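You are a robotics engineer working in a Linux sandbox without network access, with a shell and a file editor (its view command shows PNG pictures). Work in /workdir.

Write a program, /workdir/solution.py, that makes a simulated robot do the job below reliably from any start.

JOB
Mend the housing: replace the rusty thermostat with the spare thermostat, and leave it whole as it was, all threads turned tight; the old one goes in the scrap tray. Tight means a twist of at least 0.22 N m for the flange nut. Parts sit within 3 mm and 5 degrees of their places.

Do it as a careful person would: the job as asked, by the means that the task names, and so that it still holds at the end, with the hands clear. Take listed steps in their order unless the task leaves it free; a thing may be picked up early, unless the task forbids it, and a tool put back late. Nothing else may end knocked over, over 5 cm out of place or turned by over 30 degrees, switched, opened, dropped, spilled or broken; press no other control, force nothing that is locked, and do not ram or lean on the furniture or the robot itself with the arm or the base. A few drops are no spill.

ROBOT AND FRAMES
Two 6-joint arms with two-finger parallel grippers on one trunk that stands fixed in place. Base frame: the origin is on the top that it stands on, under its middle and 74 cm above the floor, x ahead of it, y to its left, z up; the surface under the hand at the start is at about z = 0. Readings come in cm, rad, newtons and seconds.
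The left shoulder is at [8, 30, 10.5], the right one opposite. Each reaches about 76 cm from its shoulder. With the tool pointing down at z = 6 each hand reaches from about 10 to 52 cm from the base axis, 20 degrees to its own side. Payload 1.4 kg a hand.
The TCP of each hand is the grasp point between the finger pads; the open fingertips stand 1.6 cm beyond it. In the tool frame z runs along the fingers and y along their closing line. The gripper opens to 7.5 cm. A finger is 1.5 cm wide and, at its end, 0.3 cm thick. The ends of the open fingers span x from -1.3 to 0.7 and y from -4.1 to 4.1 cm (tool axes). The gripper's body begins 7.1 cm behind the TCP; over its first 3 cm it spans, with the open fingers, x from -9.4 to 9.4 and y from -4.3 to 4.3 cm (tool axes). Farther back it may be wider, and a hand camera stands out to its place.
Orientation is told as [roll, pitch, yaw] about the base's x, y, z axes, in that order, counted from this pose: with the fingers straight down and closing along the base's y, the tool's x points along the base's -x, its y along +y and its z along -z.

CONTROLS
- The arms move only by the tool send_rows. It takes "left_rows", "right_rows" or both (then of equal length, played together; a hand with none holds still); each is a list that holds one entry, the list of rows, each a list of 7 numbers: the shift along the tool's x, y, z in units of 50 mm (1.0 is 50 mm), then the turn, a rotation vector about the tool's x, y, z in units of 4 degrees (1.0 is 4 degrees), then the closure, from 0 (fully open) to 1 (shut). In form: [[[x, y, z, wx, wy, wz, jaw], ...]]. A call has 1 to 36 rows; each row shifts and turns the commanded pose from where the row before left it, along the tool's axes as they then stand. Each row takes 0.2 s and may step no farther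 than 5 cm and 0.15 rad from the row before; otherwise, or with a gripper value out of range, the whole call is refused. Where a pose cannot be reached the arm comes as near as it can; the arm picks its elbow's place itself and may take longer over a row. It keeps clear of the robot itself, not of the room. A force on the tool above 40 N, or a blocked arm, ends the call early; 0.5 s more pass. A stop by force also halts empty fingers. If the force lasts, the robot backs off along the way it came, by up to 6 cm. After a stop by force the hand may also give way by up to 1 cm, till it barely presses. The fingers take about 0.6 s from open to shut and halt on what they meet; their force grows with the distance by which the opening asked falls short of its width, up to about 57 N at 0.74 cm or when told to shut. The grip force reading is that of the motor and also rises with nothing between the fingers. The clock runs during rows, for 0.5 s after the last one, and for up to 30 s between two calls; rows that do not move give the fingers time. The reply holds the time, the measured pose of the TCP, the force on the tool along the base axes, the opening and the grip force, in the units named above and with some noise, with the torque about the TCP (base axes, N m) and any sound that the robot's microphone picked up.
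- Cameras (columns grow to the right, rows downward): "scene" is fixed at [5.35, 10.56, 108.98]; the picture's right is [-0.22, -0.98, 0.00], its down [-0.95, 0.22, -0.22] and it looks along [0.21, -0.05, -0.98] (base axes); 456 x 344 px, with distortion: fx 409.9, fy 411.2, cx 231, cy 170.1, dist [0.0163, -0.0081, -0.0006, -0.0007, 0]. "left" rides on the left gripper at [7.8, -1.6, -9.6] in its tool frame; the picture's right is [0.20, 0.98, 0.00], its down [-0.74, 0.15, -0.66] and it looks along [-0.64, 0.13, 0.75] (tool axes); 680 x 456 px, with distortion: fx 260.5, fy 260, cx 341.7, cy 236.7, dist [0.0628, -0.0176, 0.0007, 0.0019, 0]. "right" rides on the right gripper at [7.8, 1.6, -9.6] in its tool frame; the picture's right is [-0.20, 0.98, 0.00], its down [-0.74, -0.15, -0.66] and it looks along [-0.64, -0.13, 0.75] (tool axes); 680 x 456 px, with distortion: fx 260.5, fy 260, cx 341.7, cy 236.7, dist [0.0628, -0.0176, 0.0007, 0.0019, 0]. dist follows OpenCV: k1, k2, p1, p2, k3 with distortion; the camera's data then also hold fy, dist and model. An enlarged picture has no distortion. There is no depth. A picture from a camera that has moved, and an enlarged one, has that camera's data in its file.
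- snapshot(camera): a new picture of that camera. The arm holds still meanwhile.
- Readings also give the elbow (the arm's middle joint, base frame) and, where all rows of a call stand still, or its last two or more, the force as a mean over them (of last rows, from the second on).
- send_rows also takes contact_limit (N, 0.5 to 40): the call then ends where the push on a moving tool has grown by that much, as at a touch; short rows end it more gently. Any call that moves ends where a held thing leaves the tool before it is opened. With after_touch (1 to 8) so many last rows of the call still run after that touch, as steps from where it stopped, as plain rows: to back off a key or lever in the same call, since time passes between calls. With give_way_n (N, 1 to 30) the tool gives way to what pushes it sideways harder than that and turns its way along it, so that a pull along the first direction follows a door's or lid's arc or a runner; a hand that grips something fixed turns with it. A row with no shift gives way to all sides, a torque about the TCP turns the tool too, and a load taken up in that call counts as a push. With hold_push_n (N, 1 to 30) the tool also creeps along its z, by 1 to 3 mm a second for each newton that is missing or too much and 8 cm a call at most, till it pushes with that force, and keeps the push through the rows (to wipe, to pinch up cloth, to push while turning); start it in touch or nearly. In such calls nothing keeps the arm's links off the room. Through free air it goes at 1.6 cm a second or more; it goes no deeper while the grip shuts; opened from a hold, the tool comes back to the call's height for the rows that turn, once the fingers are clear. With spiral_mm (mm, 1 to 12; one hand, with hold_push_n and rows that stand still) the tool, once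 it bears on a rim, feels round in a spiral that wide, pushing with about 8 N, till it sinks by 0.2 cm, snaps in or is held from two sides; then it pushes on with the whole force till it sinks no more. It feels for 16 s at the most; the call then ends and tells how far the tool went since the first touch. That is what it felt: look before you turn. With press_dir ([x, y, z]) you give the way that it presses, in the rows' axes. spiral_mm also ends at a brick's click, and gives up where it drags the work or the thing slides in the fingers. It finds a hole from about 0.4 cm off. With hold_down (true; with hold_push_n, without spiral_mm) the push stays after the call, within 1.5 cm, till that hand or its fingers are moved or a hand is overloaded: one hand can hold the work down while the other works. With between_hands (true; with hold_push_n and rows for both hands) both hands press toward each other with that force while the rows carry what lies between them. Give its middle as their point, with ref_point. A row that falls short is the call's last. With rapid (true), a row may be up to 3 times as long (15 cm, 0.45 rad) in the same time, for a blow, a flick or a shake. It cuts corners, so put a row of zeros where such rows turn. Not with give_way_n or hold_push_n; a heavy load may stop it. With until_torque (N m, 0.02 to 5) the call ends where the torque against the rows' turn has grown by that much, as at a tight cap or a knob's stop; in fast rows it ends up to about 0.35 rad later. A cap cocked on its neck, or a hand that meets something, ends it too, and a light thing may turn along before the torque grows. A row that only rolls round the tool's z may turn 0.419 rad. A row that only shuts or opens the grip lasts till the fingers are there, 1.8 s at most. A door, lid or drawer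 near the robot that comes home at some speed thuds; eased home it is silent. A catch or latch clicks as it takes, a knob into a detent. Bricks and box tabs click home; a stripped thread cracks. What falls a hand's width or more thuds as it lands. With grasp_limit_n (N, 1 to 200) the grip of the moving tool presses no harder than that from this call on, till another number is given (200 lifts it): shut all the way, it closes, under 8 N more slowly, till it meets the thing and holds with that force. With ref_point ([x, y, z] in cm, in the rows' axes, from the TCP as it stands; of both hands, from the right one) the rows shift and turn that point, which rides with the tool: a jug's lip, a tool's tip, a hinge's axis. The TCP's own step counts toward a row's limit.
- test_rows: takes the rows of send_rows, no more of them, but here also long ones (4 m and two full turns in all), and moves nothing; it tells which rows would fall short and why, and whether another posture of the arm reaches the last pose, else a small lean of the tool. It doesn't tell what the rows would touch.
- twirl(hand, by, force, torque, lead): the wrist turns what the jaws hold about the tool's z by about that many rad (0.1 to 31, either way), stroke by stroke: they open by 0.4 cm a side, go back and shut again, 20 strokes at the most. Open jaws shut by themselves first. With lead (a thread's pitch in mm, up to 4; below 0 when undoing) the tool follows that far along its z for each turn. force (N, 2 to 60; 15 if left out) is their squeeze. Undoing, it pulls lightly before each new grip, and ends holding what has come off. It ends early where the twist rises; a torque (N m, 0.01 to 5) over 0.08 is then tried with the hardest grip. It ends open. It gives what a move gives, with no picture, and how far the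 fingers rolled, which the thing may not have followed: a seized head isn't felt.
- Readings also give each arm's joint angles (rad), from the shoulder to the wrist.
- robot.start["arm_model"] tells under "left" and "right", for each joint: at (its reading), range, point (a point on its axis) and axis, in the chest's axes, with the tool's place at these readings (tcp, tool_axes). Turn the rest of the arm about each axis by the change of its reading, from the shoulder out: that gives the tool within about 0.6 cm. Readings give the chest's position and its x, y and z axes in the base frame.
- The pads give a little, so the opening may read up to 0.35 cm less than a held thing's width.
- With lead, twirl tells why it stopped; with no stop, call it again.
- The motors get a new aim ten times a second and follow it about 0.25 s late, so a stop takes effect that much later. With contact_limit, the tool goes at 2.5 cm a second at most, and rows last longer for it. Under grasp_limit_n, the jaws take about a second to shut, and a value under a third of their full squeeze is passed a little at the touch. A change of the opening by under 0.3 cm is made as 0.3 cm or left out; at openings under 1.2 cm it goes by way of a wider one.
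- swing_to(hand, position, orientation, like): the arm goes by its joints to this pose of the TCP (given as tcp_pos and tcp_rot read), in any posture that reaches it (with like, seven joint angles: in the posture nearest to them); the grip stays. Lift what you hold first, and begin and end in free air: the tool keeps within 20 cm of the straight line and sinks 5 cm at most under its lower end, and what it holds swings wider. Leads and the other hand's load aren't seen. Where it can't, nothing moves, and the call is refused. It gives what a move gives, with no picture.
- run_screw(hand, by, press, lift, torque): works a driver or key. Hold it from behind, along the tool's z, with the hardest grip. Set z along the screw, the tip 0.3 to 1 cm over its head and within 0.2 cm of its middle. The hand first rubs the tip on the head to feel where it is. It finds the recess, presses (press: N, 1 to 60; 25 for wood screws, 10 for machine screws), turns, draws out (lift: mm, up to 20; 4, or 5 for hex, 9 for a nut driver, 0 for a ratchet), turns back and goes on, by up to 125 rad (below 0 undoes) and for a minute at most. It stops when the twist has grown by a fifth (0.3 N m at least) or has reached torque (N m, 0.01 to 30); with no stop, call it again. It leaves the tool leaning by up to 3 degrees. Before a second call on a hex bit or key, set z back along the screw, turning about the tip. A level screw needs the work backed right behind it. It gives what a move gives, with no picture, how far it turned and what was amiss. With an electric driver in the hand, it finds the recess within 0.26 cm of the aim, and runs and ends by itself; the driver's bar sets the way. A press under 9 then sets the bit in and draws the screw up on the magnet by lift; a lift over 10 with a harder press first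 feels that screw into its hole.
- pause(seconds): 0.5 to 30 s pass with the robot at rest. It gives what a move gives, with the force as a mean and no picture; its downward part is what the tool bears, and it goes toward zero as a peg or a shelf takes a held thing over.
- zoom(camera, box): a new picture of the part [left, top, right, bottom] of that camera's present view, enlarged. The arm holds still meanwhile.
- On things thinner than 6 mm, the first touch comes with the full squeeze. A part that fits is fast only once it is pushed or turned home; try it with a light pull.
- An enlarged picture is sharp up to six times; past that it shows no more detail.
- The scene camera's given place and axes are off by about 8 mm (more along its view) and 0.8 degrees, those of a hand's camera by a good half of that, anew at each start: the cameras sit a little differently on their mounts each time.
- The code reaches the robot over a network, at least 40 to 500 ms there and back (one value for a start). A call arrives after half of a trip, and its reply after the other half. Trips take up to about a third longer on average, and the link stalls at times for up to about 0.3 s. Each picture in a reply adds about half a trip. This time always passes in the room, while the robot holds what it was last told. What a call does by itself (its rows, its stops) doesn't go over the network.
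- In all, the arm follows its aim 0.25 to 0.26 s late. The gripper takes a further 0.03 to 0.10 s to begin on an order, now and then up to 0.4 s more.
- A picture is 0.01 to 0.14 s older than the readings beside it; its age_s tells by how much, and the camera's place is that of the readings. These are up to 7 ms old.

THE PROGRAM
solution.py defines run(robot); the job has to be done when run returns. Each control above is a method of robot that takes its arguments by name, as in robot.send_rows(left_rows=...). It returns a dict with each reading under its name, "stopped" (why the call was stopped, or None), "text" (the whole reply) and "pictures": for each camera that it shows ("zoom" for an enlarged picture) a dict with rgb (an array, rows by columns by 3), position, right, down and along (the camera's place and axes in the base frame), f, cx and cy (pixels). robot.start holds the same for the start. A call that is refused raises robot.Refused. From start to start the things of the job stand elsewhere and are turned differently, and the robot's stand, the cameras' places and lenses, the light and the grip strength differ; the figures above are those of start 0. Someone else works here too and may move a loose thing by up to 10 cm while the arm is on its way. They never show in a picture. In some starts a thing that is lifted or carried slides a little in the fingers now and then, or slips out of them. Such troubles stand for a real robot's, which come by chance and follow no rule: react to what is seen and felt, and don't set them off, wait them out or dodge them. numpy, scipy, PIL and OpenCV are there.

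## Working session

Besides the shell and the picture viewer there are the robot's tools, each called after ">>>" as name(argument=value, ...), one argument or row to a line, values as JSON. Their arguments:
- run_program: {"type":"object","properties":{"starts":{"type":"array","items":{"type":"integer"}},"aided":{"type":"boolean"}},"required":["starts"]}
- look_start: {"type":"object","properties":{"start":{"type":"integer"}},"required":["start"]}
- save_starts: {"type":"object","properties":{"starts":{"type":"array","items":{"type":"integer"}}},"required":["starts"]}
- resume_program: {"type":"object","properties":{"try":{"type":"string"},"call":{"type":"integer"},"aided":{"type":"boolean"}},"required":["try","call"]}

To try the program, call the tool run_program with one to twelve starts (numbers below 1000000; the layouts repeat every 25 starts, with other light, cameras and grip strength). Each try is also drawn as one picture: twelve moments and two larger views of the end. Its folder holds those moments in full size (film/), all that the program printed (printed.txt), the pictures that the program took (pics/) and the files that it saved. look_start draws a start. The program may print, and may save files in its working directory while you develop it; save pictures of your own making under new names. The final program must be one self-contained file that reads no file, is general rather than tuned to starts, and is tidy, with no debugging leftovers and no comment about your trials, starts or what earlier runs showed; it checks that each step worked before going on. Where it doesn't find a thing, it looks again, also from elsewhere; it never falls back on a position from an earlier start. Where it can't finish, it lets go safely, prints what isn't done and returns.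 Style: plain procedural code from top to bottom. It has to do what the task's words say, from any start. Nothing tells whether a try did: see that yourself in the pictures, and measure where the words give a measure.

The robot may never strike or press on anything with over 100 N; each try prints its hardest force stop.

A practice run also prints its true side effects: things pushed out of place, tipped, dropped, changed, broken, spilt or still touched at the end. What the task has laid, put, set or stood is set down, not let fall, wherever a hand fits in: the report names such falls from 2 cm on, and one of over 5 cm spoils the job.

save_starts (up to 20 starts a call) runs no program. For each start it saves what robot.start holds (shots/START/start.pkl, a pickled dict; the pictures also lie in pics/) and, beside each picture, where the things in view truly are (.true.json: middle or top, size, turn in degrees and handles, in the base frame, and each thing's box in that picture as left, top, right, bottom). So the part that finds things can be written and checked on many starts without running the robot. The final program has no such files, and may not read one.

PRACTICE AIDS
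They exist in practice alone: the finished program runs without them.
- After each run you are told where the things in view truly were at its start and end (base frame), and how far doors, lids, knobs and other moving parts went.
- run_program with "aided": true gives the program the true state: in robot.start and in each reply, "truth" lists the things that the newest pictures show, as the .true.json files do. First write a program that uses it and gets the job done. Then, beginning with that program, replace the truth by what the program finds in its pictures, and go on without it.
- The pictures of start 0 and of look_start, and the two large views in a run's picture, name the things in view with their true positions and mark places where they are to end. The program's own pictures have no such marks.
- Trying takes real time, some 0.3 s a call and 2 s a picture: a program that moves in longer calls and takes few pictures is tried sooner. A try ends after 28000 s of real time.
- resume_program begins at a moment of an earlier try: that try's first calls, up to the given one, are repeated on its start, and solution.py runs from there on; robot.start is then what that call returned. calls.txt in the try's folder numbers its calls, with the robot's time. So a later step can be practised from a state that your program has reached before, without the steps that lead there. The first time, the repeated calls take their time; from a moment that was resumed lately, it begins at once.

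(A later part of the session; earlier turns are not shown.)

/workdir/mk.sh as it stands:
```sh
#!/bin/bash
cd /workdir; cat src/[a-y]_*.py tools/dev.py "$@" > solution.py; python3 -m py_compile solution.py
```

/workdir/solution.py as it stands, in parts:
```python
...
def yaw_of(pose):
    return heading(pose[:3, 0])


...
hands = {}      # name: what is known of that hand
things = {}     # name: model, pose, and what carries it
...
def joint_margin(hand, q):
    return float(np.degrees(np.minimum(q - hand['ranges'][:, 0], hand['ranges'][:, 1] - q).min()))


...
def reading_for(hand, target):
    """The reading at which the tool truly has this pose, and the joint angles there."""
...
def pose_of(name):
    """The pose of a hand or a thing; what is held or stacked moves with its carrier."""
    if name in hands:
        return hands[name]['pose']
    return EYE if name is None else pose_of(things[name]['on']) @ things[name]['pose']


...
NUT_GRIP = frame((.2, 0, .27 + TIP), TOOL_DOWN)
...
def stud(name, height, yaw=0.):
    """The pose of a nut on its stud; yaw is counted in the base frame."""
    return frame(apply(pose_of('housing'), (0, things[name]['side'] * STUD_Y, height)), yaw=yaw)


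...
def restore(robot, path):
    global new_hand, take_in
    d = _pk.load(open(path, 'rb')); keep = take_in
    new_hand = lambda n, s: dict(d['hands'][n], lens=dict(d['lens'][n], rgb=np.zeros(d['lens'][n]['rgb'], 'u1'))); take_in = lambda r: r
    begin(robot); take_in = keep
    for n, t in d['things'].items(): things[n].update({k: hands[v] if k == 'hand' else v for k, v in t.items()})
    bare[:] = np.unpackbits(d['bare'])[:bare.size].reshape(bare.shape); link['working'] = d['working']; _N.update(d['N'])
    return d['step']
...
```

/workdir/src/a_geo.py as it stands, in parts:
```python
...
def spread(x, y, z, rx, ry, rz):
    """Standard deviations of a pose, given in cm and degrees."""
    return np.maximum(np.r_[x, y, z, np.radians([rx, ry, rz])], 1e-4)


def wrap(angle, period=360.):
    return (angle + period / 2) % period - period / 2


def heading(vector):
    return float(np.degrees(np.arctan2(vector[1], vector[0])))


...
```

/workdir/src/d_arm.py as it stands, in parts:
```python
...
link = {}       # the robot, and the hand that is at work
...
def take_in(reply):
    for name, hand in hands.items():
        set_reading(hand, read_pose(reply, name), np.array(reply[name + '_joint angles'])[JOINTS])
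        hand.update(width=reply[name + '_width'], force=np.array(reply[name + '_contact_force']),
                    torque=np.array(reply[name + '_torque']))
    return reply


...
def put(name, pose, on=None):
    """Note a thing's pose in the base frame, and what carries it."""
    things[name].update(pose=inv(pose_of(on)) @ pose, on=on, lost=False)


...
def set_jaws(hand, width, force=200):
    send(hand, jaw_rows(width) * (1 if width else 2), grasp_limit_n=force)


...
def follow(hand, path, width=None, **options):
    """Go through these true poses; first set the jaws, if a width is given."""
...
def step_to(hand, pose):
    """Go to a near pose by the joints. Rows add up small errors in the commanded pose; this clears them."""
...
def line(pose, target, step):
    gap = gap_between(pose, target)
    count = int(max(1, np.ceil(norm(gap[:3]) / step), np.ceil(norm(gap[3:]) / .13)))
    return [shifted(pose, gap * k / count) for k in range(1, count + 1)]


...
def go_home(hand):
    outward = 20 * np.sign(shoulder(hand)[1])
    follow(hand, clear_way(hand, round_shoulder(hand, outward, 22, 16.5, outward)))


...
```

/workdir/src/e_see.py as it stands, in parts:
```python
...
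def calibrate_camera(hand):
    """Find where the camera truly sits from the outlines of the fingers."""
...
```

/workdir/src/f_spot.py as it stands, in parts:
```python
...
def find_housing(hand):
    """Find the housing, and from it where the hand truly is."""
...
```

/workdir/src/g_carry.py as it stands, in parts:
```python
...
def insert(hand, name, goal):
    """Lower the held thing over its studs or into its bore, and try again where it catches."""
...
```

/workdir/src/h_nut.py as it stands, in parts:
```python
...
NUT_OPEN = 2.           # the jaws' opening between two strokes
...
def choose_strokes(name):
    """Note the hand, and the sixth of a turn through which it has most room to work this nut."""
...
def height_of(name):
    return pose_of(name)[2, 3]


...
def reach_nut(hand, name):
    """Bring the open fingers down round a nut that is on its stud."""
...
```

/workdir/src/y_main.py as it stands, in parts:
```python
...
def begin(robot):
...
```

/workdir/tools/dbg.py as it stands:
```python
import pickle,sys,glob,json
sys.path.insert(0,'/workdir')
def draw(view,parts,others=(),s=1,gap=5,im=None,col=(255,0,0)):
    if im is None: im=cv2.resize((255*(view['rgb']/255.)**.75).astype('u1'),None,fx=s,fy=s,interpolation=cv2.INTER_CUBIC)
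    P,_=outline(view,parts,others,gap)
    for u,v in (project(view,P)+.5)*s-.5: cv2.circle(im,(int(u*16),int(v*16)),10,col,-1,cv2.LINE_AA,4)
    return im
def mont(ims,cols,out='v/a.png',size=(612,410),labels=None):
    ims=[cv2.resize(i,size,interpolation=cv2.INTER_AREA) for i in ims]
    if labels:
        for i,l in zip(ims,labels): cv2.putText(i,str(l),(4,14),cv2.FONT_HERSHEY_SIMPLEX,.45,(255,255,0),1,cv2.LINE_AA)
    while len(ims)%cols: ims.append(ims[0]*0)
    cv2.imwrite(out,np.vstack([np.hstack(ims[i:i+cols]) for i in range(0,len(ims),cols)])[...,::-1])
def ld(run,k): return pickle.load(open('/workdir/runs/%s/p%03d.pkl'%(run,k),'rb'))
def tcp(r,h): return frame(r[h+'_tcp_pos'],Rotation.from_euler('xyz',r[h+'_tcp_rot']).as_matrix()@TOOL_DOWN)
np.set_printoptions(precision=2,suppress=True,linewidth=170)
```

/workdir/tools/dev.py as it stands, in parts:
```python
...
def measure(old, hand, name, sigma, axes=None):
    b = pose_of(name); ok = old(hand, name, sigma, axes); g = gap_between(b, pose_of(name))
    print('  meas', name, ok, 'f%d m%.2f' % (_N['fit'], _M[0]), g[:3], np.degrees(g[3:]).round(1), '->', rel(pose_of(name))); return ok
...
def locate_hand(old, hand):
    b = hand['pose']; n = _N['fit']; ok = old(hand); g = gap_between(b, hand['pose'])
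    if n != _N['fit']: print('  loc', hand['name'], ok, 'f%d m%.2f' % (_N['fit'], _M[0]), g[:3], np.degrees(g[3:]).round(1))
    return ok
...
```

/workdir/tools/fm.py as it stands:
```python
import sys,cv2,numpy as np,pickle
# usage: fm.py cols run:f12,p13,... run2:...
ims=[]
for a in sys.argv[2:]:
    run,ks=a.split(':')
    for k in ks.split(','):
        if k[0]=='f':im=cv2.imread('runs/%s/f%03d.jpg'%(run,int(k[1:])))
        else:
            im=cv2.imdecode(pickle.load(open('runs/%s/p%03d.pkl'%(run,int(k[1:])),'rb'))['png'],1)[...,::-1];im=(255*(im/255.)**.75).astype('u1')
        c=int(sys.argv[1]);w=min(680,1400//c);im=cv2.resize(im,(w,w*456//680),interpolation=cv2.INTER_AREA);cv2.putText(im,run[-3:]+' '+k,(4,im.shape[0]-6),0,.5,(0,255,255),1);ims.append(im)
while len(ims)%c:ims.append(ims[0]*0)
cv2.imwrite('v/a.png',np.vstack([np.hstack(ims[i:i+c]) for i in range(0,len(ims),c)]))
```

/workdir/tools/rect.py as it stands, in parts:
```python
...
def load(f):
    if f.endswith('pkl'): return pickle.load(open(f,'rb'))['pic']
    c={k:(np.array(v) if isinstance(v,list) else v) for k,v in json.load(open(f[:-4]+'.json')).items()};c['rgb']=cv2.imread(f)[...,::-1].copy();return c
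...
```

View /workdir/v/a.png

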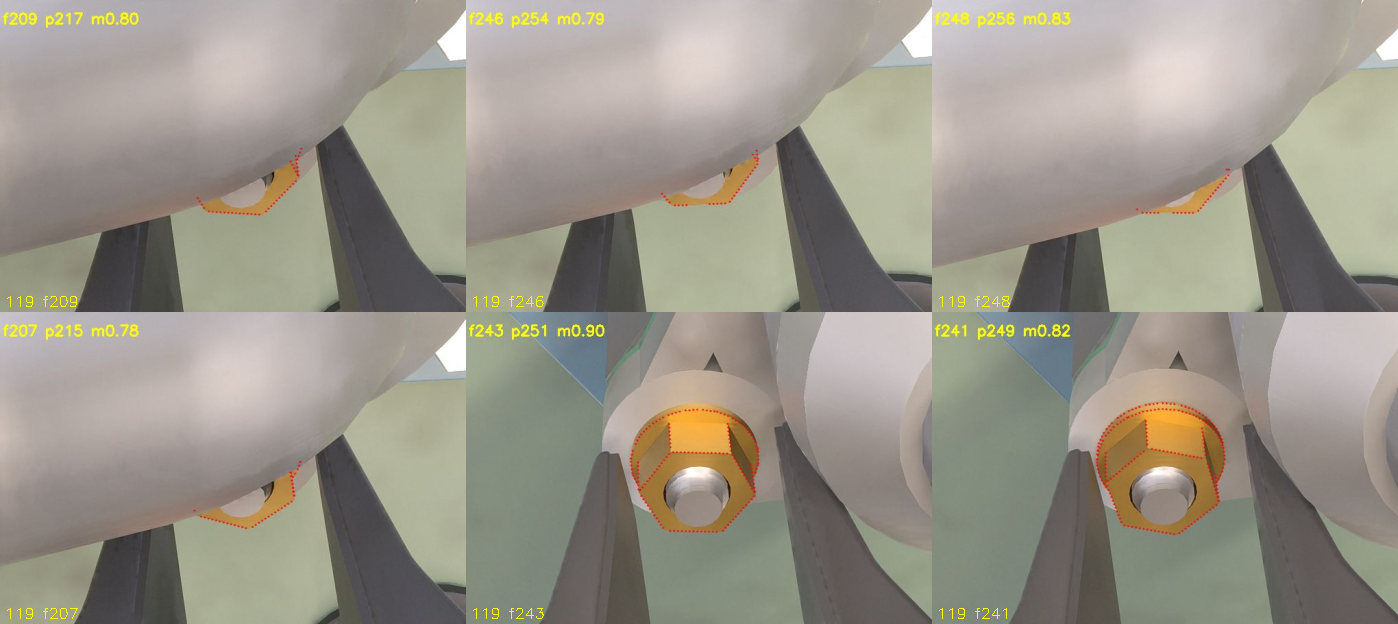

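```bash
cd /workdir && sed -n '18,42p;73,100p' runs/022_start115/log.txt | cut -c1-170; python3 tools/fm.py 3 022_start115:f28,f29,f31,f35,f37,f39
```

```text
  46   49 spot tray f19-19 (array([32.99, 36.07,  0.07]), 68)
  48   53 travel l [-18.07  12.52  17.94] yaw -87.2 tilt 0.2 F [ 0.   0.5 -2.3] T [-0.06  0.    0.05] w 7.46
  49   53   loc left True f20 m0.82 [-0.02  0.29 -0.21] [ 0.2  0.1 -0.1]
  52   58 travel l [-9.64 22.74 18.  ] yaw 13.1 tilt 0.1 F [-2.9  1.5 -4.1] T [ 0.02 -0.06  0.02] w 7.46
  53   58   loc left True f21 m0.87 [-0.12  0.05 -0.07] [ 0.4 -0.2 -0.2]
  56   64 travel l [-11.62  42.98  17.92] yaw -66.7 tilt 3.9 F [-0.9  0.8 -0.7] T [ 0.    0.05 -0.03] w 7.46
  57   64   loc left False f22 m0.00 [ 0.08  0.01 -0.03] [-0.1 -0.   0. ]
  58   64 CHECK STEP undo_nut ('right nut',)
  62   76 travel r [ 0.17 -4.37 11.53] yaw -29.0 tilt 0.2 F [2.2 1.7 1.8] T [0.   0.04 0.  ] w 2.31
  63   76   loc right True f23 m0.77 [-0.16  0.07 -0.03] [-0.1  0.2  0.1]
  73   85   loc right True f24 m0.75 [-0.01  0.03 -0.02] [-0.   0.  -0.1]
  74   85   meas right nut True f25 m0.89 [-0.01  0.01  0.05] [ 0.1  0.2 -0. ] -> [-0.02 -4.29  7.85] yaw -0.0 tilt 0.3
  77   90 turn to -14 z7.87 r [ 0.17 -4.33  9.65] yaw -14.4 tilt 0.2 F [5.3 3.6 0.7] T [-0.08  0.14 -0.12] w 1.2
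  80   92   loc right True f26 m0.73 [ 0.    0.01 -0.04] [ 0.   0.1 -0.1]
  81   92   meas right nut True f27 m0.83 [-0.01  0.02 -0.  ] [ 0.   0.4 -0. ] -> [-0.01 -4.28  7.87] yaw -14.4 tilt 0.4
  85   98 turn to -14 z7.89 r [ 0.1  -4.35  9.86] yaw -15.3 tilt 0.5 F [-3.3 -2.6 -0.7] T [-0.02 -0.03 -0.05] w 1.33
  91  106 turn to -14 z7.91 r [ 0.16 -4.37  9.93] yaw -15.0 tilt 0.6 F [3.5 4.  0.3] T [-0.19 -0.02 -0.07] w 1.35
 100  116 turn to -14 z7.92 r [-0.34 -4.28  9.92] yaw -16.8 tilt 3.0 F [3.8 3.6 0.4] T [-0.11  0.22 -0.08] w 1.17
 108  124 turn to -14 z7.94 r [ 0.25 -4.38  9.85] yaw -14.7 tilt 0.4 F [ 1.4  0.8 -0.9] T [-0.05  0.09 -0.1 ] w 1.2
 111  129 turn to -14 z7.97 r [ 0.27 -4.41  9.83] yaw -14.5 tilt 0.2 F [-3.2 -2.6 -0.7] T [ 0.03 -0.01 -0.06] w 1.2
 114  134 turn to -14 z7.99 r [ 0.23 -4.36  9.88] yaw -14.6 tilt 0.2 F [ 2.8  0.2 -0.6] T [ 0.13  0.01 -0.07] w 1.3
 117  136   loc right True f28 m0.71 [-0.07 -0.03 -0.03] [-0.   0.  -0.4]
 118  136   meas right nut True f29 m0.79 [-0.08  0.02 -0.02] [  0.1   0.2 -13. ] -> [-0.09 -4.28  7.97] yaw -27.5 tilt 0.2
 121  140 turn to -14 z7.97 r [ 0.14 -4.4   9.77] yaw -14.8 tilt 0.1 F [-1.1 -2.4  0.1] T [ 0.03  0.06 -0.06] w 1.2
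 124  145 turn to -14 z8.00 r [ 0.12 -4.38  9.8 ] yaw -14.8 tilt 0.1 F [-2.9 -2.3  1. ] T [ 0.    0.04 -0.06] w 1.35
 245  286 turn to -12 z8.25 r [-0.31 -4.43 10.1 ] yaw -14.5 tilt 2.6 F [-6.7  0.6 -0.2] T [ 0.08 -0.01 -0.11] w 1.2
 251  293 turn to -12 z8.27 r [ 0.19 -4.38 10.09] yaw -12.2 tilt 0.3 F [-5.2 -4.2 -0.1] T [-0.06 -0.16 -0.07] w 1.2
 260  303 turn to -12 z8.29 r [-0.3  -4.44 10.12] yaw -14.6 tilt 2.9 F [-7.8 -2.5  0. ] T [ 0.14 -0.07 -0.05] w 1.2
 267  311 turn to -12 z8.31 r [ 0.11 -4.38 10.08] yaw -12.3 tilt 0.2 F [-5.4 -2.2 -0.5] T [-0.04 -0.05 -0.09] w 1.2
 276  321 turn to -12 z8.32 r [-0.3  -4.45 10.21] yaw -14.4 tilt 2.6 F [-7.1 -0.3 -0.6] T [ 0.27  0.01 -0.03] w 1.2
 279  323   loc right True f40 m0.73 [-0.08  0.05 -0.05] [ 0.1  0.3 -0.2]
 280  323   meas right nut True f41 m0.80 [-0.1   0.01  0.01] [ 0.1  0.1 -0. ] -> [-0.1  -4.3   8.33] yaw -14.4 tilt 0.1
 287  332 turn to -12 z8.35 r [-0.   -4.3  10.16] yaw -12.1 tilt 0.7 F [-6.8 -5.8 -4.1] T [ 0.13  0.   -0.07] w 1.2
 296  341 turn to -12 z8.37 r [-0.36 -4.37 10.22] yaw -14.5 tilt 2.4 F [-0.8  1.6 -0.1] T [ 0.07  0.16 -0.08] w 1.2
 302  349 turn to -12 z8.39 r [ 0.2  -4.38 10.29] yaw -12.7 tilt 0.3 F [-2.9 -2.6 -0.6] T [ 0.06  0.04 -0.08] w 1.2
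 305  354 turn to -12 z8.41 r [ 0.08 -4.33 10.23] yaw -12.0 tilt 0.6 F [-6.6 -5.1 -0.8] T [ 0.06 -0.12 -0.07] w 1.2
 308  359 turn to -12 z8.43 r [ 0.24 -4.48 10.22] yaw -12.9 tilt 0.3 F [-8.7 -4.5 -0.1] T [-0.05 -0.22 -0.07] w 1.2
 311  364 turn to -12 z8.45 r [ 0.26 -4.36 10.32] yaw -12.5 tilt 0.4 F [-1.6 -2.4  0.7] T [-0.13  0.   -0.08] w 1.2
 314  366   loc right True f42 m0.72 [ 0.09 -0.05 -0.01] [-0.  -0.2 -0.1]
 315  366   meas right nut True f43 m0.84 [-0.08  0.02  0.01] [0.2 0.1 0.7] -> [-0.08 -4.29  8.46] yaw -11.9 tilt 0.3
 318  372 turn to -12 z8.48 r [ 0.24 -4.41 10.29] yaw -12.2 tilt 0.3 F [-2.6 -3.   0.7] T [ 0.18  0.01 -0.11] w 1.2
 321  377 turn to -12 z8.50 r [ 0.12 -4.35 10.37] yaw -12.5 tilt 0.1 F [-2.  -1.6 -0.1] T [ 0.05 -0.12 -0.07] w 1.2
 330  387 turn to -12 z8.52 r [-0.35 -4.45 10.39] yaw -14.5 tilt 2.5 F [-10.1  -2.    0.2] T [ 0.05 -0.18 -0.05] w 1.2
 336  395 turn to -12 z8.54 r [ 0.21 -4.35 10.49] yaw -12.6 tilt 0.2 F [-3.3 -2.  -0.1] T [-0.05 -0.04 -0.09] w 1.2
 339  399 turn to -12 z8.56 r [ 0.19 -4.33 10.36] yaw -12.3 tilt 0.2 F [2.4 0.8 0.5] T [ 0.16 -0.01 -0.1 ] w 1.2
 348  410 turn to -12 z8.57 r [-0.28 -4.42 10.47] yaw -14.9 tilt 2.5 F [-2.5  1.  -0.5] T [ 0.06  0.09 -0.06] w 1.2
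 351  412   loc right True f44 m0.71 [-0.08  0.03  0.  ] [ 0.1  0.2 -0. ]
 352  412   meas right nut True f45 m0.83 [-0.09  0.01  0.01] [0.1 0.1 0.5] -> [-0.09 -4.3   8.58] yaw -14.4 tilt 0.2
 358  420 turn to -12 z8.60 r [ 0.22 -4.37 10.55] yaw -12.2 tilt 0.3 F [-2.9 -1.8  0. ] T [ 0.08 -0.01 -0.06] w 1.2
 359  421 lifts_off True r [ 0.24 -4.28 11.53] yaw -12.1 tilt 0.5 F [-0.6 -1.2 -1. ] T [-0.01 -0.03 -0.01] w 1.2
 360  421   meas right nut True f46 m0.77 [-0.09  0.03  0.01] [0.3 0.4 0. ] -> [-0.07 -4.18  9.59] yaw -12.1 tilt 0.0
 360  421 plan right nut right tool [ 0.25 -4.27 11.5 ] yaw -12.2 tilt 0.0 goal [ 33. -17.   0.] 25 True 0.1s
 360  421 CHECK set_down
```

View /workdir/v/a.png

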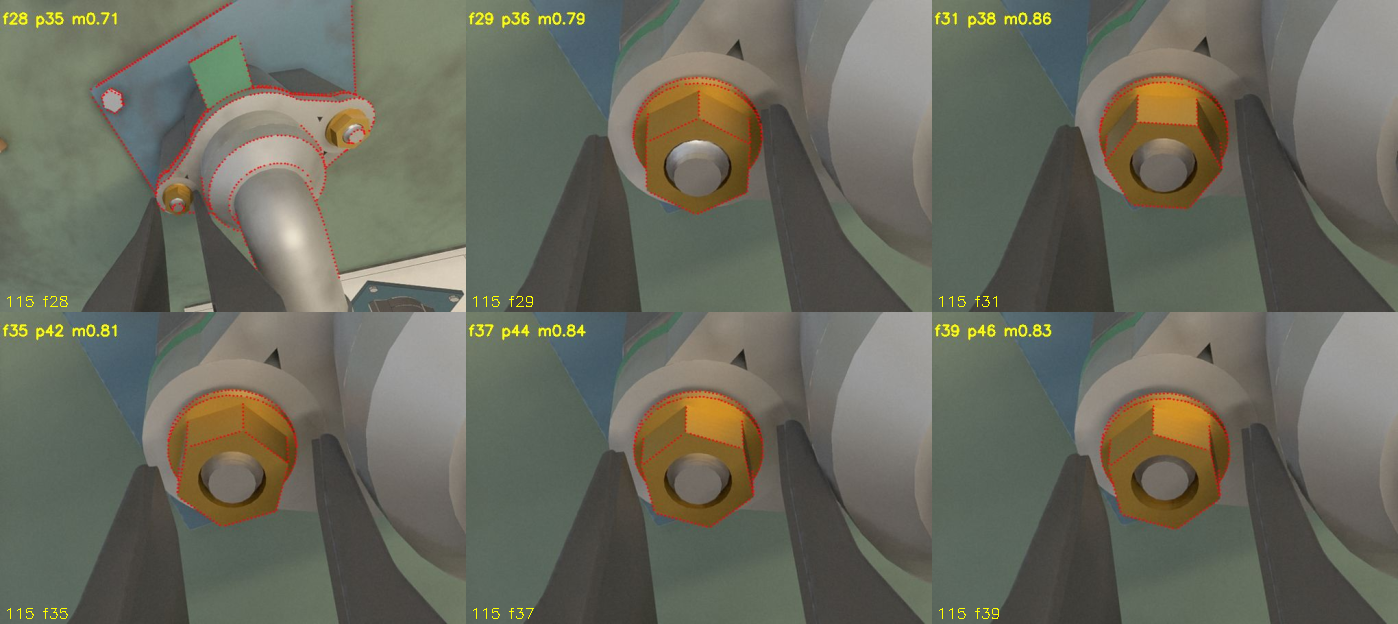

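```bash
cd /workdir && cat tools/load.py; ./mk.sh; cat > /tmp/t1.py <<'E'
import sys; sys.path.insert(0,'tools')
exec(open('tools/load.py').read())
E
ls runs/022_start115/s0*.pkl | head; cat tools/pfit.py | head -30
```

```text
import glob,pickle
for f in sorted(glob.glob('/workdir/src/[a-y]_*.py')):exec(compile(open(f).read(),f,'exec'))
exec(open('/workdir/tools/dbg.py').read())
runs/022_start115/s0000.pkl
runs/022_start115/s0058.pkl
runs/022_start115/s0360.pkl
runs/022_start115/s0375.pkl
runs/022_start115/s0540.pkl
runs/022_start115/s0555.pkl
runs/022_start115/s0581.pkl
runs/022_start115/s0597.pkl
runs/022_start115/s0619.pkl
runs/022_start115/s0631.pkl
from scipy.optimize import least_squares
def V(run,k):
    d=ld(run,k);v=dict(d['view'],rgb=cv2.imdecode(d['png'],1));h=d['hands'][d['hand']]
    return dict(view=v,cam=h['pose']@h['mount'],others=[(PALM,h['pose']),(finger_model(h['width']),h['pose'])],d=d,h=h)
def pfit(views,build,par,free,rounds=(4,3,2,2),sig=spread(.2,.2,.1,.4,.4,.4)):
    """views have 'pose' (object in base); optimises shape parameters and each view's pose (with a prior)."""
    for v in views:v.setdefault('x',np.zeros(6))
    for reach in rounds:
        base=build(par);alts=[build({**par,k:par[k]+.02}) for k in free];rows=[];rhs=[];ms=[]
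        for i,v in enumerate(views):
            view=edge_maps(v['view']);seen=inv(v['cam'])@v['pose']@twist(v['x']);oth=[(m,inv(v['cam'])@p) for m,p in v['others']]
            P,D=outline(view,[(base,seen)],oth,4);n=edge_normals(view,P,D);px,sl=pixel_slopes(view,seen,apply(inv(seen),P),n);off,w=edge_offsets(view,px,n,reach)
            J=np.zeros((len(P),len(free)+6*len(views)));J[:,len(free)+6*i:][:,:6]=sl
            for j,m in enumerate(alts):
                Q,E=outline(view,[(m,seen)],oth,1.5);q=project(view,Q);nq=edge_normals(view,Q,E)
                dd=norm(px[:,None]-q[None],axis=2)+20*(1-np.abs(n@nq.T));k=dd.argmin(1)
                J[:,j]=((q[k]-px)*nq[k]).sum(1)*np.sign((nq[k]*n).sum(1))/.02*(dd.min(1)<2.5)
            ww=np.sqrt(w/(1+(3*off/reach)**2)*.3);rows.append(J*ww[:,None]);rhs.append(off*ww);ms.append(np.mean((w>0)*(.5+.5*w)*np.exp(-(off/1.3)**2)))
        pr=np.r_[np.full(len(free),3.),np.tile(1/sig,len(views))]
        s=np.linalg.lstsq(np.vstack(rows+[np.diag(pr)]),np.concatenate(rhs+[-pr*np.r_[np.zeros(len(free)),np.concatenate([v['x'] for v in views])]]),rcond=None)[0]
        for j,k in enumerate(free):par[k]+=s[j]
        for i,v in enumerate(views):v['x']=v['x']+s[len(free)+6*i:][:6]
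    print(np.round(ms,2),{k:round(float(x),3) for k,x in par.items()})
def pshow(views,model,cols=3,size=(510,342)):
    mont([draw(v['view'],[(model,inv(v['cam'])@v['pose']@twist(v.get('x',np.zeros(6))))],[(m,inv(v['cam'])@p) for m,p in v['others']],gap=6) for v in views],cols,size=size)
```

```bash
cd /workdir && cat tools/dbg.py; cat > /tmp/t1.py <<'E'
import pickle,numpy as np
exec(open('/workdir/solution.py').read())
print=say
class R: start=None
import types
def load(path):
    r=types.SimpleNamespace(start=None); restore(r,path)
load('/workdir/runs/022_start115/s0360.pkl')
h=hands['right'];print(np.degrees(h['ranges']).T, pose_of('housing')[:3,3], yaw_of(pose_of('housing')), things['right nut']['first'])
for y in range(0,61,10):
    q=reading_for(h,stud('right nut',8,things['right nut']['first']+y)@NUT_GRIP)[1];print(y,np.degrees(q),joint_margin(h,q))
E
cd /tmp && python3 /tmp/t1.py
```

```text
import pickle,sys,glob,json
sys.path.insert(0,'/workdir')
def draw(view,parts,others=(),s=1,gap=5,im=None,col=(255,0,0)):
    if im is None: im=cv2.resize((255*(view['rgb']/255.)**.75).astype('u1'),None,fx=s,fy=s,interpolation=cv2.INTER_CUBIC)
    P,_=outline(view,parts,others,gap)
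    for u,v in (project(view,P)+.5)*s-.5: cv2.circle(im,(int(u*16),int(v*16)),10,col,-1,cv2.LINE_AA,4)
    return im
def mont(ims,cols,out='v/a.png',size=(612,410),labels=None):
    ims=[cv2.resize(i,size,interpolation=cv2.INTER_AREA) for i in ims]
    if labels:
        for i,l in zip(ims,labels): cv2.putText(i,str(l),(4,14),cv2.FONT_HERSHEY_SIMPLEX,.45,(255,255,0),1,cv2.LINE_AA)
    while len(ims)%cols: ims.append(ims[0]*0)
    cv2.imwrite(out,np.vstack([np.hstack(ims[i:i+cols]) for i in range(0,len(ims),cols)])[...,::-1])
def ld(run,k): return pickle.load(open('/workdir/runs/%s/p%03d.pkl'%(run,k),'rb'))
def tcp(r,h): return frame(r[h+'_tcp_pos'],Rotation.from_euler('xyz',r[h+'_tcp_rot']).as_matrix()@TOOL_DOWN)
np.set_printoptions(precision=2,suppress=True,linewidth=170)
[[-148.  -88.    2.  -88.    2. -118.]
 [ 173.  118.  175.   88.  178.  118.]] [34.41 -2.52  0.  ] -2.9400836752183985 -74.9400836752184
0 [ 33.89  19.97  86.9   74.58  89.72 108.19] 9.815041020528595
10 [33.66 21.79 84.4  75.3  89.71 97.95] 12.701154344369655
20 [33.64 23.67 81.76 76.1  89.71 87.94] 11.89569724844518
30 [33.84 25.56 79.03 76.97 89.71 78.13] 11.025364189032835
40 [34.22 27.42 76.3  77.88 89.72 68.52] 10.115121295631923
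50 [34.77 29.18 73.64 78.8  89.73 59.07] 9.195610270494008
60 [35.47 30.81 71.14 79.7  89.74 49.76] 8.302497760087869
```

```bash
cd /workdir && cat > x7.py <<'E'
def ramp(h,name,a,b,stop=9,step=1.):
    for y in np.arange(a,b+1e-6*np.sign(b-a),step*np.sign(b-a)):
        follow(h,[stud(name,height_of(name),y)@NUT_GRIP],0)
        T=[h['torque'][2]]
        for k in range(2):take_in(link['robot'].pause(seconds=.5));T.append(h['torque'][2])
        print('R cmd %.1f got %.2f defl %.2f'%(y,heading(-h['pose'][:3,0]),wrap(heading(-h['read'][:3,0])-heading(-h['aim'][:3,0]))),np.array(T),'F',h['force'],'w',h['width'])
        if abs(np.mean(T))>stop:break
    put(name,stud(name,height_of(name),heading(-h['pose'][:3,0])),'housing')
def regrip(h,name):
    y=things[name]['first']+30+wrap(yaw_of(pose_of(name))-things[name]['first']-30,60)
    follow(h,line(h['pose'],stud(name,height_of(name),y)@NUT_GRIP,1),NUT_OPEN);step_to(h,stud(name,height_of(name),y)@NUT_GRIP);set_jaws(h,0);return y
def see(h,name,tag):
    set_jaws(h,NUT_OPEN);locate_hand(h);measure(h,name,spread(.05,.05,.1,1,1,15));print('SEE',tag,'%.2f z %.3f'%(yaw_of(pose_of(name)),height_of(name)))
def run(robot):
  try:
    begin(robot);h=hands['right'];go_home(h);calibrate_camera(h);find_housing(h);name='right nut'
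    choose_strokes(name);print('first',things[name]['first']);reach_nut(h,name)
    y=regrip(h,name);see(h,name,'start')
    y=regrip(h,name);ramp(h,name,y,y-6,.33);see(h,name,'tightened more')
    y=regrip(h,name);ramp(h,name,y,y+22);see(h,name,'undone')
    print(robot.pause(seconds=.5)['text'])
    y=regrip(h,name);ramp(h,name,y,y-30,.33);see(h,name,'retightened')
    for k in range(3):take_in(robot.pause(seconds=30));see(h,name,'wait')
    y=regrip(h,name);ramp(h,name,y,y+22);see(h,name,'undone')
    y=regrip(h,name);ramp(h,name,y,y-42,.9);see(h,name,'overtightened')
    for k in range(2):take_in(robot.pause(seconds=30));see(h,name,'wait')
    y=regrip(h,name);ramp(h,name,y,y+14);see(h,name,'undone')
  except Exception:print(_tb.format_exc())
E
./mk.sh x7.py
```

```text
(no output)
```

>>> run_program(
  starts=[19],
)

```text
start 19: the program ran to its end; ended at 679 s after 487 calls; force stops 0; side effects: none; picture: runs/024_start19/film.png
truly, at the start (base frame, cm): spare thermostat middle [19.3, 4.7, 2.5], turned 87.0 degrees; green gasket middle [34.0, -6.0, 6.8], turned -90.0 degrees; outlet elbow middle [35.1, -6.0, 10.9], turned -90.0 degrees; flange nut middle [34.0, -1.7, 8.2], turned -90.0 degrees; flange nut middle [34.0, -10.3, 8.2], turned -90.0 degrees; scrap top [31.0, 25.0, 0.4], turned -96.0 degrees; scrap tray middle [31.0, 25.0, 1.1], turned -96.0 degrees; bench spanner middle [43.1, 19.5, 1.4], turned -101.0 degrees; spanner rest middle [43.1, 19.5, 0.6], turned -101.0 degrees; gasket rest middle [26.0, -26.0, 0.6], turned -90.0 degrees; thermostat holder middle [29.0, 12.0, 1.7], turned -90.0 degrees; leaflet middle [62.8, -14.5, 13.3], turned -75.0 degrees
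truly, at the end (base frame, cm): spare thermostat middle [19.3, 4.7, 2.5], turned 87.0 degrees; green gasket middle [34.0, -6.0, 6.8], turned -90.0 degrees; outlet elbow middle [35.1, -6.0, 10.9], turned -90.0 degrees; flange nut middle [34.0, -10.3, 8.2], turned -89.0 degrees; scrap top [31.0, 25.0, 0.4], turned -96.0 degrees; scrap tray middle [31.0, 25.0, 1.1], turned -96.0 degrees; bench spanner middle [43.1, 19.5, 1.4], turned -101.0 degrees; spanner rest middle [43.1, 19.5, 0.6], turned -101.0 degrees; gasket rest middle [26.0, -26.0, 0.6], turned -90.0 degrees; thermostat holder middle [29.0, 12.0, 1.7], turned -90.0 degrees; leaflet middle [62.8, -14.5, 13.3], turned -75.0 degrees
```

```bash
cd /workdir; grep -E " R cmd|SEE|first|STOP|SOUND|Trace|Error" runs/024_start19/log.txt | cut -c1-140; grep -A22 "^.*t: " runs/024_start19/log.txt | head -30
```

```text
  11   11 first -84.57578500946585
  34   38 SEE start 3.62 z 7.851
  40   46 R cmd -56.4 got -56.34 defl -0.00 [ 0.03 -0.04 -0.01] F [0.2 0.7 1.1] w 1.19
  43   50 R cmd -57.4 got -56.67 defl 0.95 [0.25 0.13 0.13] F [3.  1.2 0.3] w 1.19
  46   53 R cmd -58.4 got -57.12 defl 1.50 [0.11 0.11 0.17] F [1.1 0.6 0.4] w 1.19
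  49   56 R cmd -59.4 got -57.96 defl 1.58 [0.14 0.19 0.14] F [1.9 0.5 1.3] w 1.19
  52   60 R cmd -60.4 got -59.05 defl 1.49 [0.19 0.19 0.2 ] F [2.4 0.9 0.1] w 1.19
  55   63 R cmd -61.4 got -60.10 defl 1.40 [0.2  0.15 0.16] F [3.3 0.3 0.9] w 1.19
  58   66 R cmd -62.4 got -61.12 defl 1.49 [0.18 0.16 0.2 ] F [2.7 0.1 1.5] w 1.19
  61   68 SEE tightened more -60.57 z 7.858
  67   75 R cmd -60.6 got -60.47 defl 0.31 [ 0.02 -0.01  0.04] F [-1.2  0.1 -0.1] w 1.19
  70   78 R cmd -59.6 got -60.24 defl -0.82 [-0.09 -0.09 -0.09] F [-1.7 -0.5 -0.5] w 1.19
  73   82 R cmd -58.6 got -59.67 defl -1.31 [-0.26 -0.1  -0.12] F [-2.3 -1.1  0.5] w 1.19
  76   85 R cmd -57.6 got -58.42 defl -1.10 [-0.2  -0.12 -0.12] F [-1.4 -0.6  0.2] w 1.19
  79   89 R cmd -56.6 got -57.77 defl -1.42 [-0.14 -0.13 -0.13] F [-0.3  1.2 -0.2] w 1.19
  82   92 R cmd -55.6 got -56.63 defl -1.21 [-0.16 -0.15 -0.12] F [-1.4 -0.1 -0.4] w 1.19
  85   95 R cmd -54.6 got -55.63 defl -1.24 [-0.11 -0.15 -0.08] F [-0.8  0.4  0. ] w 1.19
  88   99 R cmd -53.6 got -54.56 defl -1.15 [-0.23 -0.19 -0.13] F [-1.3  0.2 -0.7] w 1.19
  91  102 R cmd -52.6 got -53.84 defl -1.67 [-0.2  -0.17 -0.2 ] F [-1.1 -0.7  1.1] w 1.19
  94  105 R cmd -51.6 got -53.18 defl -2.04 [-0.24 -0.26 -0.18] F [-0.5  0.2  0.2] w 1.19
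  97  109 R cmd -50.6 got -51.84 defl -1.67 [-0.23 -0.14 -0.16] F [-1.9 -0.4 -0.4] w 1.19
 100  112 R cmd -49.6 got -50.92 defl -1.75 [-0.23 -0.17 -0.14] F [-0.8 -1.   0.4] w 1.19
 103  115 R cmd -48.6 got -50.06 defl -1.89 [-0.28 -0.15 -0.13] F [-1.1 -0.5  0. ] w 1.19
 106  119 R cmd -47.6 got -48.89 defl -1.75 [-0.16 -0.12 -0.17] F [-0.7 -1.2 -0.6] w 1.19
 109  122 R cmd -46.6 got -48.23 defl -2.06 [-0.17 -0.16 -0.18] F [ 0.4 -0.4 -0.6] w 1.19
 112  126 R cmd -45.6 got -46.97 defl -1.80 [-0.15 -0.13 -0.12] F [-0.7 -0.5  0. ] w 1.19
 115  129 R cmd -44.6 got -45.54 defl -1.37 [-0.23 -0.14 -0.15] F [-0.5 -0.9 -0.3] w 1.19
 118  132 R cmd -43.6 got -44.85 defl -1.68 [-0.12 -0.14 -0.14] F [-0.5 -1.5 -0.7] w 1.19
 121  136 R cmd -42.6 got -43.88 defl -1.71 [-0.13 -0.14 -0.12] F [-0.4 -0.2  0.5] w 1.19
 124  139 R cmd -41.6 got -42.85 defl -1.68 [-0.13 -0.11 -0.13] F [-1.8 -0.9  0.3] w 1.19
 127  142 R cmd -40.6 got -41.64 defl -1.48 [-0.19 -0.1  -0.11] F [-0.4 -1.  -0.4] w 1.19
 130  146 R cmd -39.6 got -40.15 defl -0.99 [-0.15 -0.09 -0.09] F [-1.3 -2.  -0.2] w 1.19
 133  149 R cmd -38.6 got -39.35 defl -1.18 [-0.09 -0.11 -0.13] F [-1.7 -1.4 -0.1] w 1.19
 136  150 SEE undone -39.31 z 7.852
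 142  159 R cmd -39.3 got -39.29 defl -0.23 [-0.08 -0.03 -0.02] F [-2.2 -2.   0.9] w 1.19
 145  162 R cmd -40.3 got -39.71 defl 0.78 [0.1  0.08 0.11] F [1.9 0.6 1. ] w 1.19
 148  166 R cmd -41.3 got -40.40 defl 1.04 [0.08 0.12 0.12] F [2.4 1.3 1.1] w 1.19
 151  169 R cmd -42.3 got -41.44 defl 0.96 [0.15 0.11 0.08] F [1.8 0.5 0.2] w 1.19
 154  172 R cmd -43.3 got -42.24 defl 1.15 [0.06 0.08 0.12] F [-0.1  0.2 -0.1] w 1.19
 157  176 R cmd -44.3 got -43.18 defl 1.24 [0.13 0.15 0.14] F [2.1 1.3 0. ] w 1.19
 160  179 R cmd -45.3 got -44.08 defl 1.32 [0.23 0.17 0.15] F [0.7 1.1 0.9] w 1.19
 163  182 R cmd -46.3 got -44.93 defl 1.46 [0.16 0.09 0.16] F [2.9 1.3 1. ] w 1.19
 166  186 R cmd -47.3 got -46.21 defl 1.25 [0.15 0.17 0.15] F [2.3 0.9 1.3] w 1.19
 169  189 R cmd -48.3 got -47.02 defl 1.40 [0.28 0.17 0.15] F [1.8 0.1 1. ] w 1.19
 172  192 R cmd -49.3 got -48.30 defl 1.13 [0.29 0.18 0.2 ] F [ 2.1 -0.1  0. ] w 1.19
 175  196 R cmd -50.3 got -48.92 defl 1.57 [0.14 0.16 0.16] F [-2.5 -1.4 -0.3] w 1.19
 178  199 R cmd -51.3 got -49.95 defl 1.54 [0.21 0.2  0.15] F [1.9 0.6 1. ] w 1.19
 181  202 R cmd -52.3 got -50.73 defl 1.68 [0.23 0.17 0.17] F [2.3 1.8 1.8] w 1.19
 184  206 R cmd -53.3 got -51.76 defl 1.65 [0.2  0.25 0.24] F [0.6 0.1 0.4] w 1.19
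 187  209 R cmd -54.3 got -52.47 defl 1.96 [0.23 0.21 0.22] F [-0.9 -0.5  0. ] w 1.19
 190  212 R cmd -55.3 got -53.24 defl 2.17 [0.26 0.27 0.22] F [1.9 0.6 1.4] w 1.19
 193  216 R cmd -56.3 got -54.04 defl 2.36 [0.31 0.23 0.26] F [1.9 1.1 2. ] w 1.19
 196  219 R cmd -57.3 got -55.66 defl 1.87 [0.36 0.3  0.26] F [-0.4 -0.4  0.5] w 1.19
 199  222 R cmd -58.3 got -56.27 defl 2.25 [0.25 0.3  0.25] F [1.9 0.5 1.3] w 1.19
 202  226 R cmd -59.3 got -57.34 defl 2.15 [0.46 0.28 0.27] F [1.6 0.1 0.9] w 1.19
 205  227 SEE retightened -55.86 z 7.856
 209  259 SEE wait -55.90 z 7.858
 213  292 SEE wait -55.91 z 7.850
 217  324 SEE wait -55.90 z 7.848
 223  332 R cmd -55.9 got -55.76 defl -0.09 [-0.02 -0.02 -0.02] F [-0.7 -0.3  0.1] w 1.19
 226  336 R cmd -54.9 got -55.67 defl -1.03 [-0.15 -0.07 -0.09] F [-0.9  0.9 -0.8] w 1.19
 229  339 R cmd -53.9 got -55.15 defl -1.51 [-0.22 -0.21 -0.2 ] F [-1.2  0.5  0.1] w 1.19
 232  342 R cmd -52.9 got -54.13 defl -1.42 [-0.28 -0.22 -0.21] F [-1.9  0.3 -0.4] w 1.19
 235  346 R cmd -51.9 got -53.31 defl -1.63 [-0.28 -0.2  -0.16] F [-1.   0.8  0.7] w 1.19
 238  349 R cmd -50.9 got -52.19 defl -1.53 [-0.11 -0.17 -0.2 ] F [-1.7  0.4  0.2] w 1.19
 241  352 R cmd -49.9 got -51.39 defl -1.74 [-0.18 -0.18 -0.17] F [-2.2  0.3 -0.5] w 1.19
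 244  356 R cmd -48.9 got -50.26 defl -1.54 [-0.18 -0.19 -0.15] F [-2.3 -0.4  0.6] w 1.19
 247  359 R cmd -47.9 got -49.25 defl -1.57 [-0.15 -0.18 -0.17] F [-2.  -0.2 -0.4] w 1.19
 250  362 R cmd -46.9 got -47.92 defl -1.45 [-0.12 -0.13 -0.14] F [ 0.2 -1.  -0.2] w 1.19
 253  366 R cmd -45.9 got -46.96 defl -1.33 [-0.15 -0.16 -0.11] F [-1.4  0.1  0.8] w 1.19
 256  369 R cmd -44.9 got -45.81 defl -1.12 [-0.08 -0.18 -0.14] F [-1.4 -1.1  1.1] w 1.19
 259  372 R cmd -43.9 got -44.94 defl -1.48 [-0.15 -0.14 -0.11] F [-0.7 -0.7  0.2] w 1.19
 262  376 R cmd -42.9 got -43.82 defl -1.38 [-0.2  -0.12 -0.14] F [-1.1 -0.3  1.2] w 1.19
 265  379 R cmd -41.9 got -42.83 defl -1.35 [-0.15 -0.16 -0.14] F [-1.6 -1.9  0.2] w 1.19
 268  382 R cmd -40.9 got -42.00 defl -1.49 [-0.12 -0.14 -0.11] F [-2.2 -0.2 -0.6] w 1.19
 271  386 R cmd -39.9 got -40.79 defl -1.29 [-0.1  -0.08 -0.12] F [-1.7 -2.  -0.4] w 1.19
 274  389 R cmd -38.9 got -39.44 defl -0.97 [-0.19 -0.07 -0.09] F [-0.7 -1.5 -0.2] w 1.19
 277  393 R cmd -37.9 got -38.74 defl -1.28 [-0.07 -0.09 -0.07] F [0.9 1.8 0.9] w 1.19
 280  396 R cmd -36.9 got -37.75 defl -1.25 [-0.09 -0.06 -0.04] F [-1.2 -1.2 -0.3] w 1.19
 283  399 R cmd -35.9 got -36.78 defl -1.29 [-0.05 -0.07 -0.07] F [-1.6 -1.5  0.4] w 1.19
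 286  403 R cmd -34.9 got -35.34 defl -0.85 [-0.15 -0.03 -0.08] F [-0.1 -0.7 -0.4] w 1.19
 289  406 R cmd -33.9 got -34.88 defl -1.39 [-0.08 -0.04 -0.11] F [-0.2 -0.4  1.3] w 1.19
 292  407 SEE undone -34.45 z 7.855
 298  415 R cmd -34.5 got -34.37 defl -0.13 [-0.04  0.01  0.  ] F [-1.1 -0.3  0.1] w 1.19
 301  418 R cmd -35.5 got -34.97 defl 0.61 [0.14 0.03 0.1 ] F [0.3 0.4 1.4] w 1.19
 304  422 R cmd -36.5 got -35.65 defl 0.92 [0.11 0.1  0.06] F [0.6 1.1 1.1] w 1.19
 307  425 R cmd -37.5 got -36.84 defl 0.71 [0.09 0.1  0.04] F [1.5 1.8 1.1] w 1.19
 310  428 R cmd -38.5 got -37.42 defl 1.14 [0.07 0.11 0.09] F [2.3 2.4 1.5] w 1.19
 313  432 R cmd -39.5 got -38.22 defl 1.34 [0.1  0.1  0.08] F [1.6 2.5 0.8] w 1.19
 316  435 R cmd -40.5 got -39.53 defl 1.02 [0.16 0.08 0.12] F [1.  0.3 0.1] w 1.19
 319  438 R cmd -41.5 got -40.54 defl 1.04 [0.21 0.09 0.12] F [2.4 1.9 0.6] w 1.19
 322  442 R cmd -42.5 got -41.43 defl 1.13 [0.11 0.15 0.14] F [1.3 0.7 1.1] w 1.19
 325  445 R cmd -43.5 got -42.10 defl 1.44 [0.1  0.12 0.13] F [0.9 0.6 0.3] w 1.19
 328  448 R cmd -44.5 got -43.32 defl 1.24 [0.14 0.1  0.15] F [1.3 2.  1. ] w 1.19
 331  452 R cmd -45.5 got -43.94 defl 1.61 [0.13 0.13 0.13] F [1.5 1.2 0.9] w 1.19
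 334  455 R cmd -46.5 got -45.03 defl 1.52 [0.15 0.19 0.13] F [2.  2.4 1.1] w 1.19
 337  458 R cmd -47.5 got -45.94 defl 1.66 [0.18 0.17 0.12] F [1.4 0.8 0.4] w 1.19
 340  462 R cmd -48.5 got -46.92 defl 1.63 [0.18 0.13 0.15] F [1.2 1.3 1.1] w 1.19
 343  465 R cmd -49.5 got -47.79 defl 1.77 [0.17 0.17 0.17] F [1.3 1.5 0.7] w 1.19
 346  468 R cmd -50.5 got -48.81 defl 1.74 [0.17 0.21 0.18] F [2.3 1.8 1.1] w 1.19
 349  472 R cmd -51.5 got -49.76 defl 1.83 [0.13 0.2  0.18] F [-0.8  0.2  0.2] w 1.19
 352  475 R cmd -52.5 got -50.64 defl 1.90 [0.23 0.19 0.2 ] F [2.  1.5 1.8] w 1.19
 355  479 R cmd -53.5 got -51.68 defl 1.87 [0.24 0.21 0.21] F [2.2 1.5 1.4] w 1.19
 358  482 R cmd -54.5 got -52.37 defl 2.19 [0.24 0.3  0.21] F [-0.9  0.1  0.6] w 1.19
 361  486 R cmd -55.5 got -53.22 defl 2.34 [0.28 0.25 0.29] F [ 1.5  0.6 -0.1] w 1.19
 364  489 R cmd -56.5 got -54.54 defl 2.01 [0.26 0.22 0.26] F [1.4 0.1 0.6] w 1.19
 367  492 R cmd -57.5 got -55.35 defl 2.22 [0.23 0.26 0.26] F [1.5 0.6 1. ] w 1.19
 370  496 R cmd -58.5 got -56.05 defl 2.53 [0.26 0.27 0.26] F [0.1 1.1 0.4] w 1.19
 373  499 R cmd -59.5 got -57.13 defl 2.43 [0.29 0.27 0.25] F [2.  1.1 1.3] w 1.19
 376  502 R cmd -60.5 got -58.03 defl 2.52 [0.49 0.32 0.3 ] F [1.5 0.7 1. ] w 1.19
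 379  506 R cmd -61.5 got -59.01 defl 2.55 [0.34 0.29 0.3 ] F [0.4 1.6 1.5] w 1.19
 382  509 R cmd -62.5 got -60.06 defl 2.52 [0.34 0.33 0.23] F [0.9 1.5 1.2] w 1.22
 385  512 R cmd -63.5 got -60.98 defl 2.59 [0.28 0.31 0.27] F [-0.1  0.7  1.5] w 1.22
 388  516 R cmd -64.5 got -61.82 defl 2.74 [0.33 0.28 0.28] F [0.7 1.3 0.9] w 1.22
 391  519 R cmd -65.5 got -62.66 defl 2.94 [0.36 0.33 0.27] F [1.5 0.7 1. ] w 1.22
 394  522 R cmd -66.5 got -63.66 defl 2.97 [0.37 0.35 0.31] F [1.  1.8 1.1] w 1.22
 397  526 R cmd -67.5 got -64.58 defl 3.05 [0.5  0.38 0.34] F [2.4 1.2 0.3] w 1.22
 400  529 R cmd -68.5 got -65.74 defl 2.85 [0.4  0.34 0.34] F [1.4 1.7 1.7] w 1.22
 403  532 R cmd -69.5 got -66.66 defl 2.93 [0.39 0.41 0.36] F [1.7 1.3 1.3] w 1.22
 406  536 R cmd -70.5 got -67.69 defl 2.96 [0.45 0.4  0.31] F [ 1.3 -0.2  0.5] w 1.22
 409  539 R cmd -71.5 got -68.77 defl 2.60 [0.45 0.37 0.39] F [2.5 0.3 1.2] w 1.22
 412  542 R cmd -72.5 got -69.71 defl 2.69 [0.43 0.37 0.37] F [ 1.9 -0.5  1.1] w 1.22
 415  546 R cmd -73.5 got -70.64 defl 2.77 [0.36 0.38 0.36] F [1.6 1.1 1.9] w 1.22
 418  549 R cmd -74.5 got -71.50 defl 2.91 [0.42 0.4  0.33] F [ 2.3 -0.5  0.8] w 1.22
 421  552 R cmd -75.5 got -72.65 defl 2.71 [0.46 0.39 0.38] F [1.8 0.  1.3] w 1.22
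 424  556 R cmd -76.5 got -73.68 defl 2.74 [0.41 0.38 0.31] F [2.4 0.8 0.4] w 1.26
 427  557 SEE overtightened -66.58 z 7.856
 431  590 SEE wait -66.74 z 7.862
 435  622 SEE wait -66.74 z 7.861
 441  630 R cmd -66.7 got -66.90 defl -0.29 [-0.06  0.01  0.03] F [-0.5 -1.2  1.1] w 1.19
 444  634 R cmd -65.7 got -66.56 defl -0.95 [-0.06 -0.1  -0.06] F [-2.4  0.2  0.4] w 1.19
 447  637 R cmd -64.7 got -65.94 defl -1.43 [-0.25 -0.18 -0.17] F [-1.5 -0.6 -0.7] w 1.19
 450  640 R cmd -63.7 got -65.50 defl -1.98 [-0.34 -0.2  -0.24] F [0.5 0.9 0.6] w 1.19
 453  644 R cmd -62.7 got -64.83 defl -2.17 [-0.33 -0.27 -0.27] F [-1.3  1.  -0.8] w 1.19
 456  647 R cmd -61.7 got -64.05 defl -2.43 [-0.36 -0.34 -0.26] F [-1.3  0.5 -0.9] w 1.19
 459  650 R cmd -60.7 got -63.22 defl -2.57 [-0.41 -0.3  -0.27] F [-0.9  0.2 -0.7] w 1.19
 462  654 R cmd -59.7 got -62.08 defl -2.48 [-0.32 -0.27 -0.27] F [-0.5 -0.3 -0.4] w 1.19
 465  657 R cmd -58.7 got -60.63 defl -2.16 [-0.33 -0.28 -0.3 ] F [-1.9 -0.3 -0.5] w 1.22
 468  660 R cmd -57.7 got -59.77 defl -2.26 [-0.31 -0.27 -0.28] F [-1.7  0.6 -0.6] w 1.19
 471  664 R cmd -56.7 got -58.97 defl -2.40 [-0.22 -0.44 -0.32] F [-2.2  0.7 -0.3] w 1.19
 474  667 R cmd -55.7 got -57.79 defl -2.19 [-0.43 -0.28 -0.25] F [-2.  -0.3 -0.7] w 1.19
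 477  670 R cmd -54.7 got -56.61 defl -2.37 [-0.29 -0.26 -0.26] F [-2.3 -0.7  0.1] w 1.19
 480  674 R cmd -53.7 got -55.39 defl -2.17 [-0.26 -0.2  -0.21] F [-1.3 -1.5 -0.6] w 1.19
 483  677 R cmd -52.7 got -54.66 defl -2.42 [-0.28 -0.28 -0.23] F [0.9 0.3 0.4] w 1.19
 486  678 SEE undone -55.76 z 7.848
 136  150 t: 152.2
left_tcp_pos: [39.81, 29.65, 11.21]
left_tcp_rot: [-0.004, 0.017, 0.002]
left_contact_force: [-0.5, 0.9, -0.4]
left_mean force: [-0.05, 0.12, -0.02]
left_torque: [0.0, -0.03, 0.0]
left_width: 7.49
left_grasp_force: 0.1
left_joint angles: [0.007, 0.447, 0.0, 1.33, 1.382, 1.567, 0.009]
left_elbow: [19.4, 29.9, 34.3]
right_tcp_pos: [33.82, -10.06, 9.89]
right_tcp_rot: [0.023, 0.023, -0.679]
right_contact_force: [-1.0, -1.2, -1.5]
right_mean force: [-0.91, -0.76, -0.31]
right_torque: [0.0, -0.02, -0.02]
right_width: 1.98
right_grasp_force: 0.1
right_joint angles: [0.489, 0.316, 0.0, 1.566, 1.248, 1.541, 1.168]
right_elbow: [15.01, -25.2, 35.6]
chest position: [-0.01, 0.01, 10.49]
chest axes: [[1.0, 0.0, 0.0], [0.0, 1.0, 0.0], [0.0, 0.0, 1.0]]
 142  159 R cmd -39.3 got -39.29 defl -0.23 [-0.08 -0.03 -0.02] F [-2.2 -2.   0.9] w 1.19
 145  162 R cmd -40.3 got -39.71 defl 0.78 [0.1  0.08 0.11] F [1.9 0.6 1. ] w 1.19
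 148  166 R cmd -41.3 got -40.40 defl 1.04 [0.08 0.12 0.12] F [2.4 1.3 1.1] w 1.19
 151  169 R cmd -42.3 got -41.44 defl 0.96 [0.15 0.11 0.08] F [1.8 0.5 0.2] w 1.19
 154  172 R cmd -43.3 got -42.24 defl 1.15 [0.06 0.08 0.12] F [-0.1  0.2 -0.1] w 1.19
 157  176 R cmd -44.3 got -43.18 defl 1.24 [0.13 0.15 0.14] F [2.1 1.3 0. ] w 1.19
 160  179 R cmd -45.3 got -44.08 defl 1.32 [0.23 0.17 0.15] F [0.7 1.1 0.9] w 1.19
 163  182 R cmd -46.3 got -44.93 defl 1.46 [0.16 0.09 0.16] F [2.9 1.3 1. ] w 1.19
 166  186 R cmd -47.3 got -46.21 defl 1.25 [0.15 0.17 0.15] F [2.3 0.9 1.3] w 1.19
```

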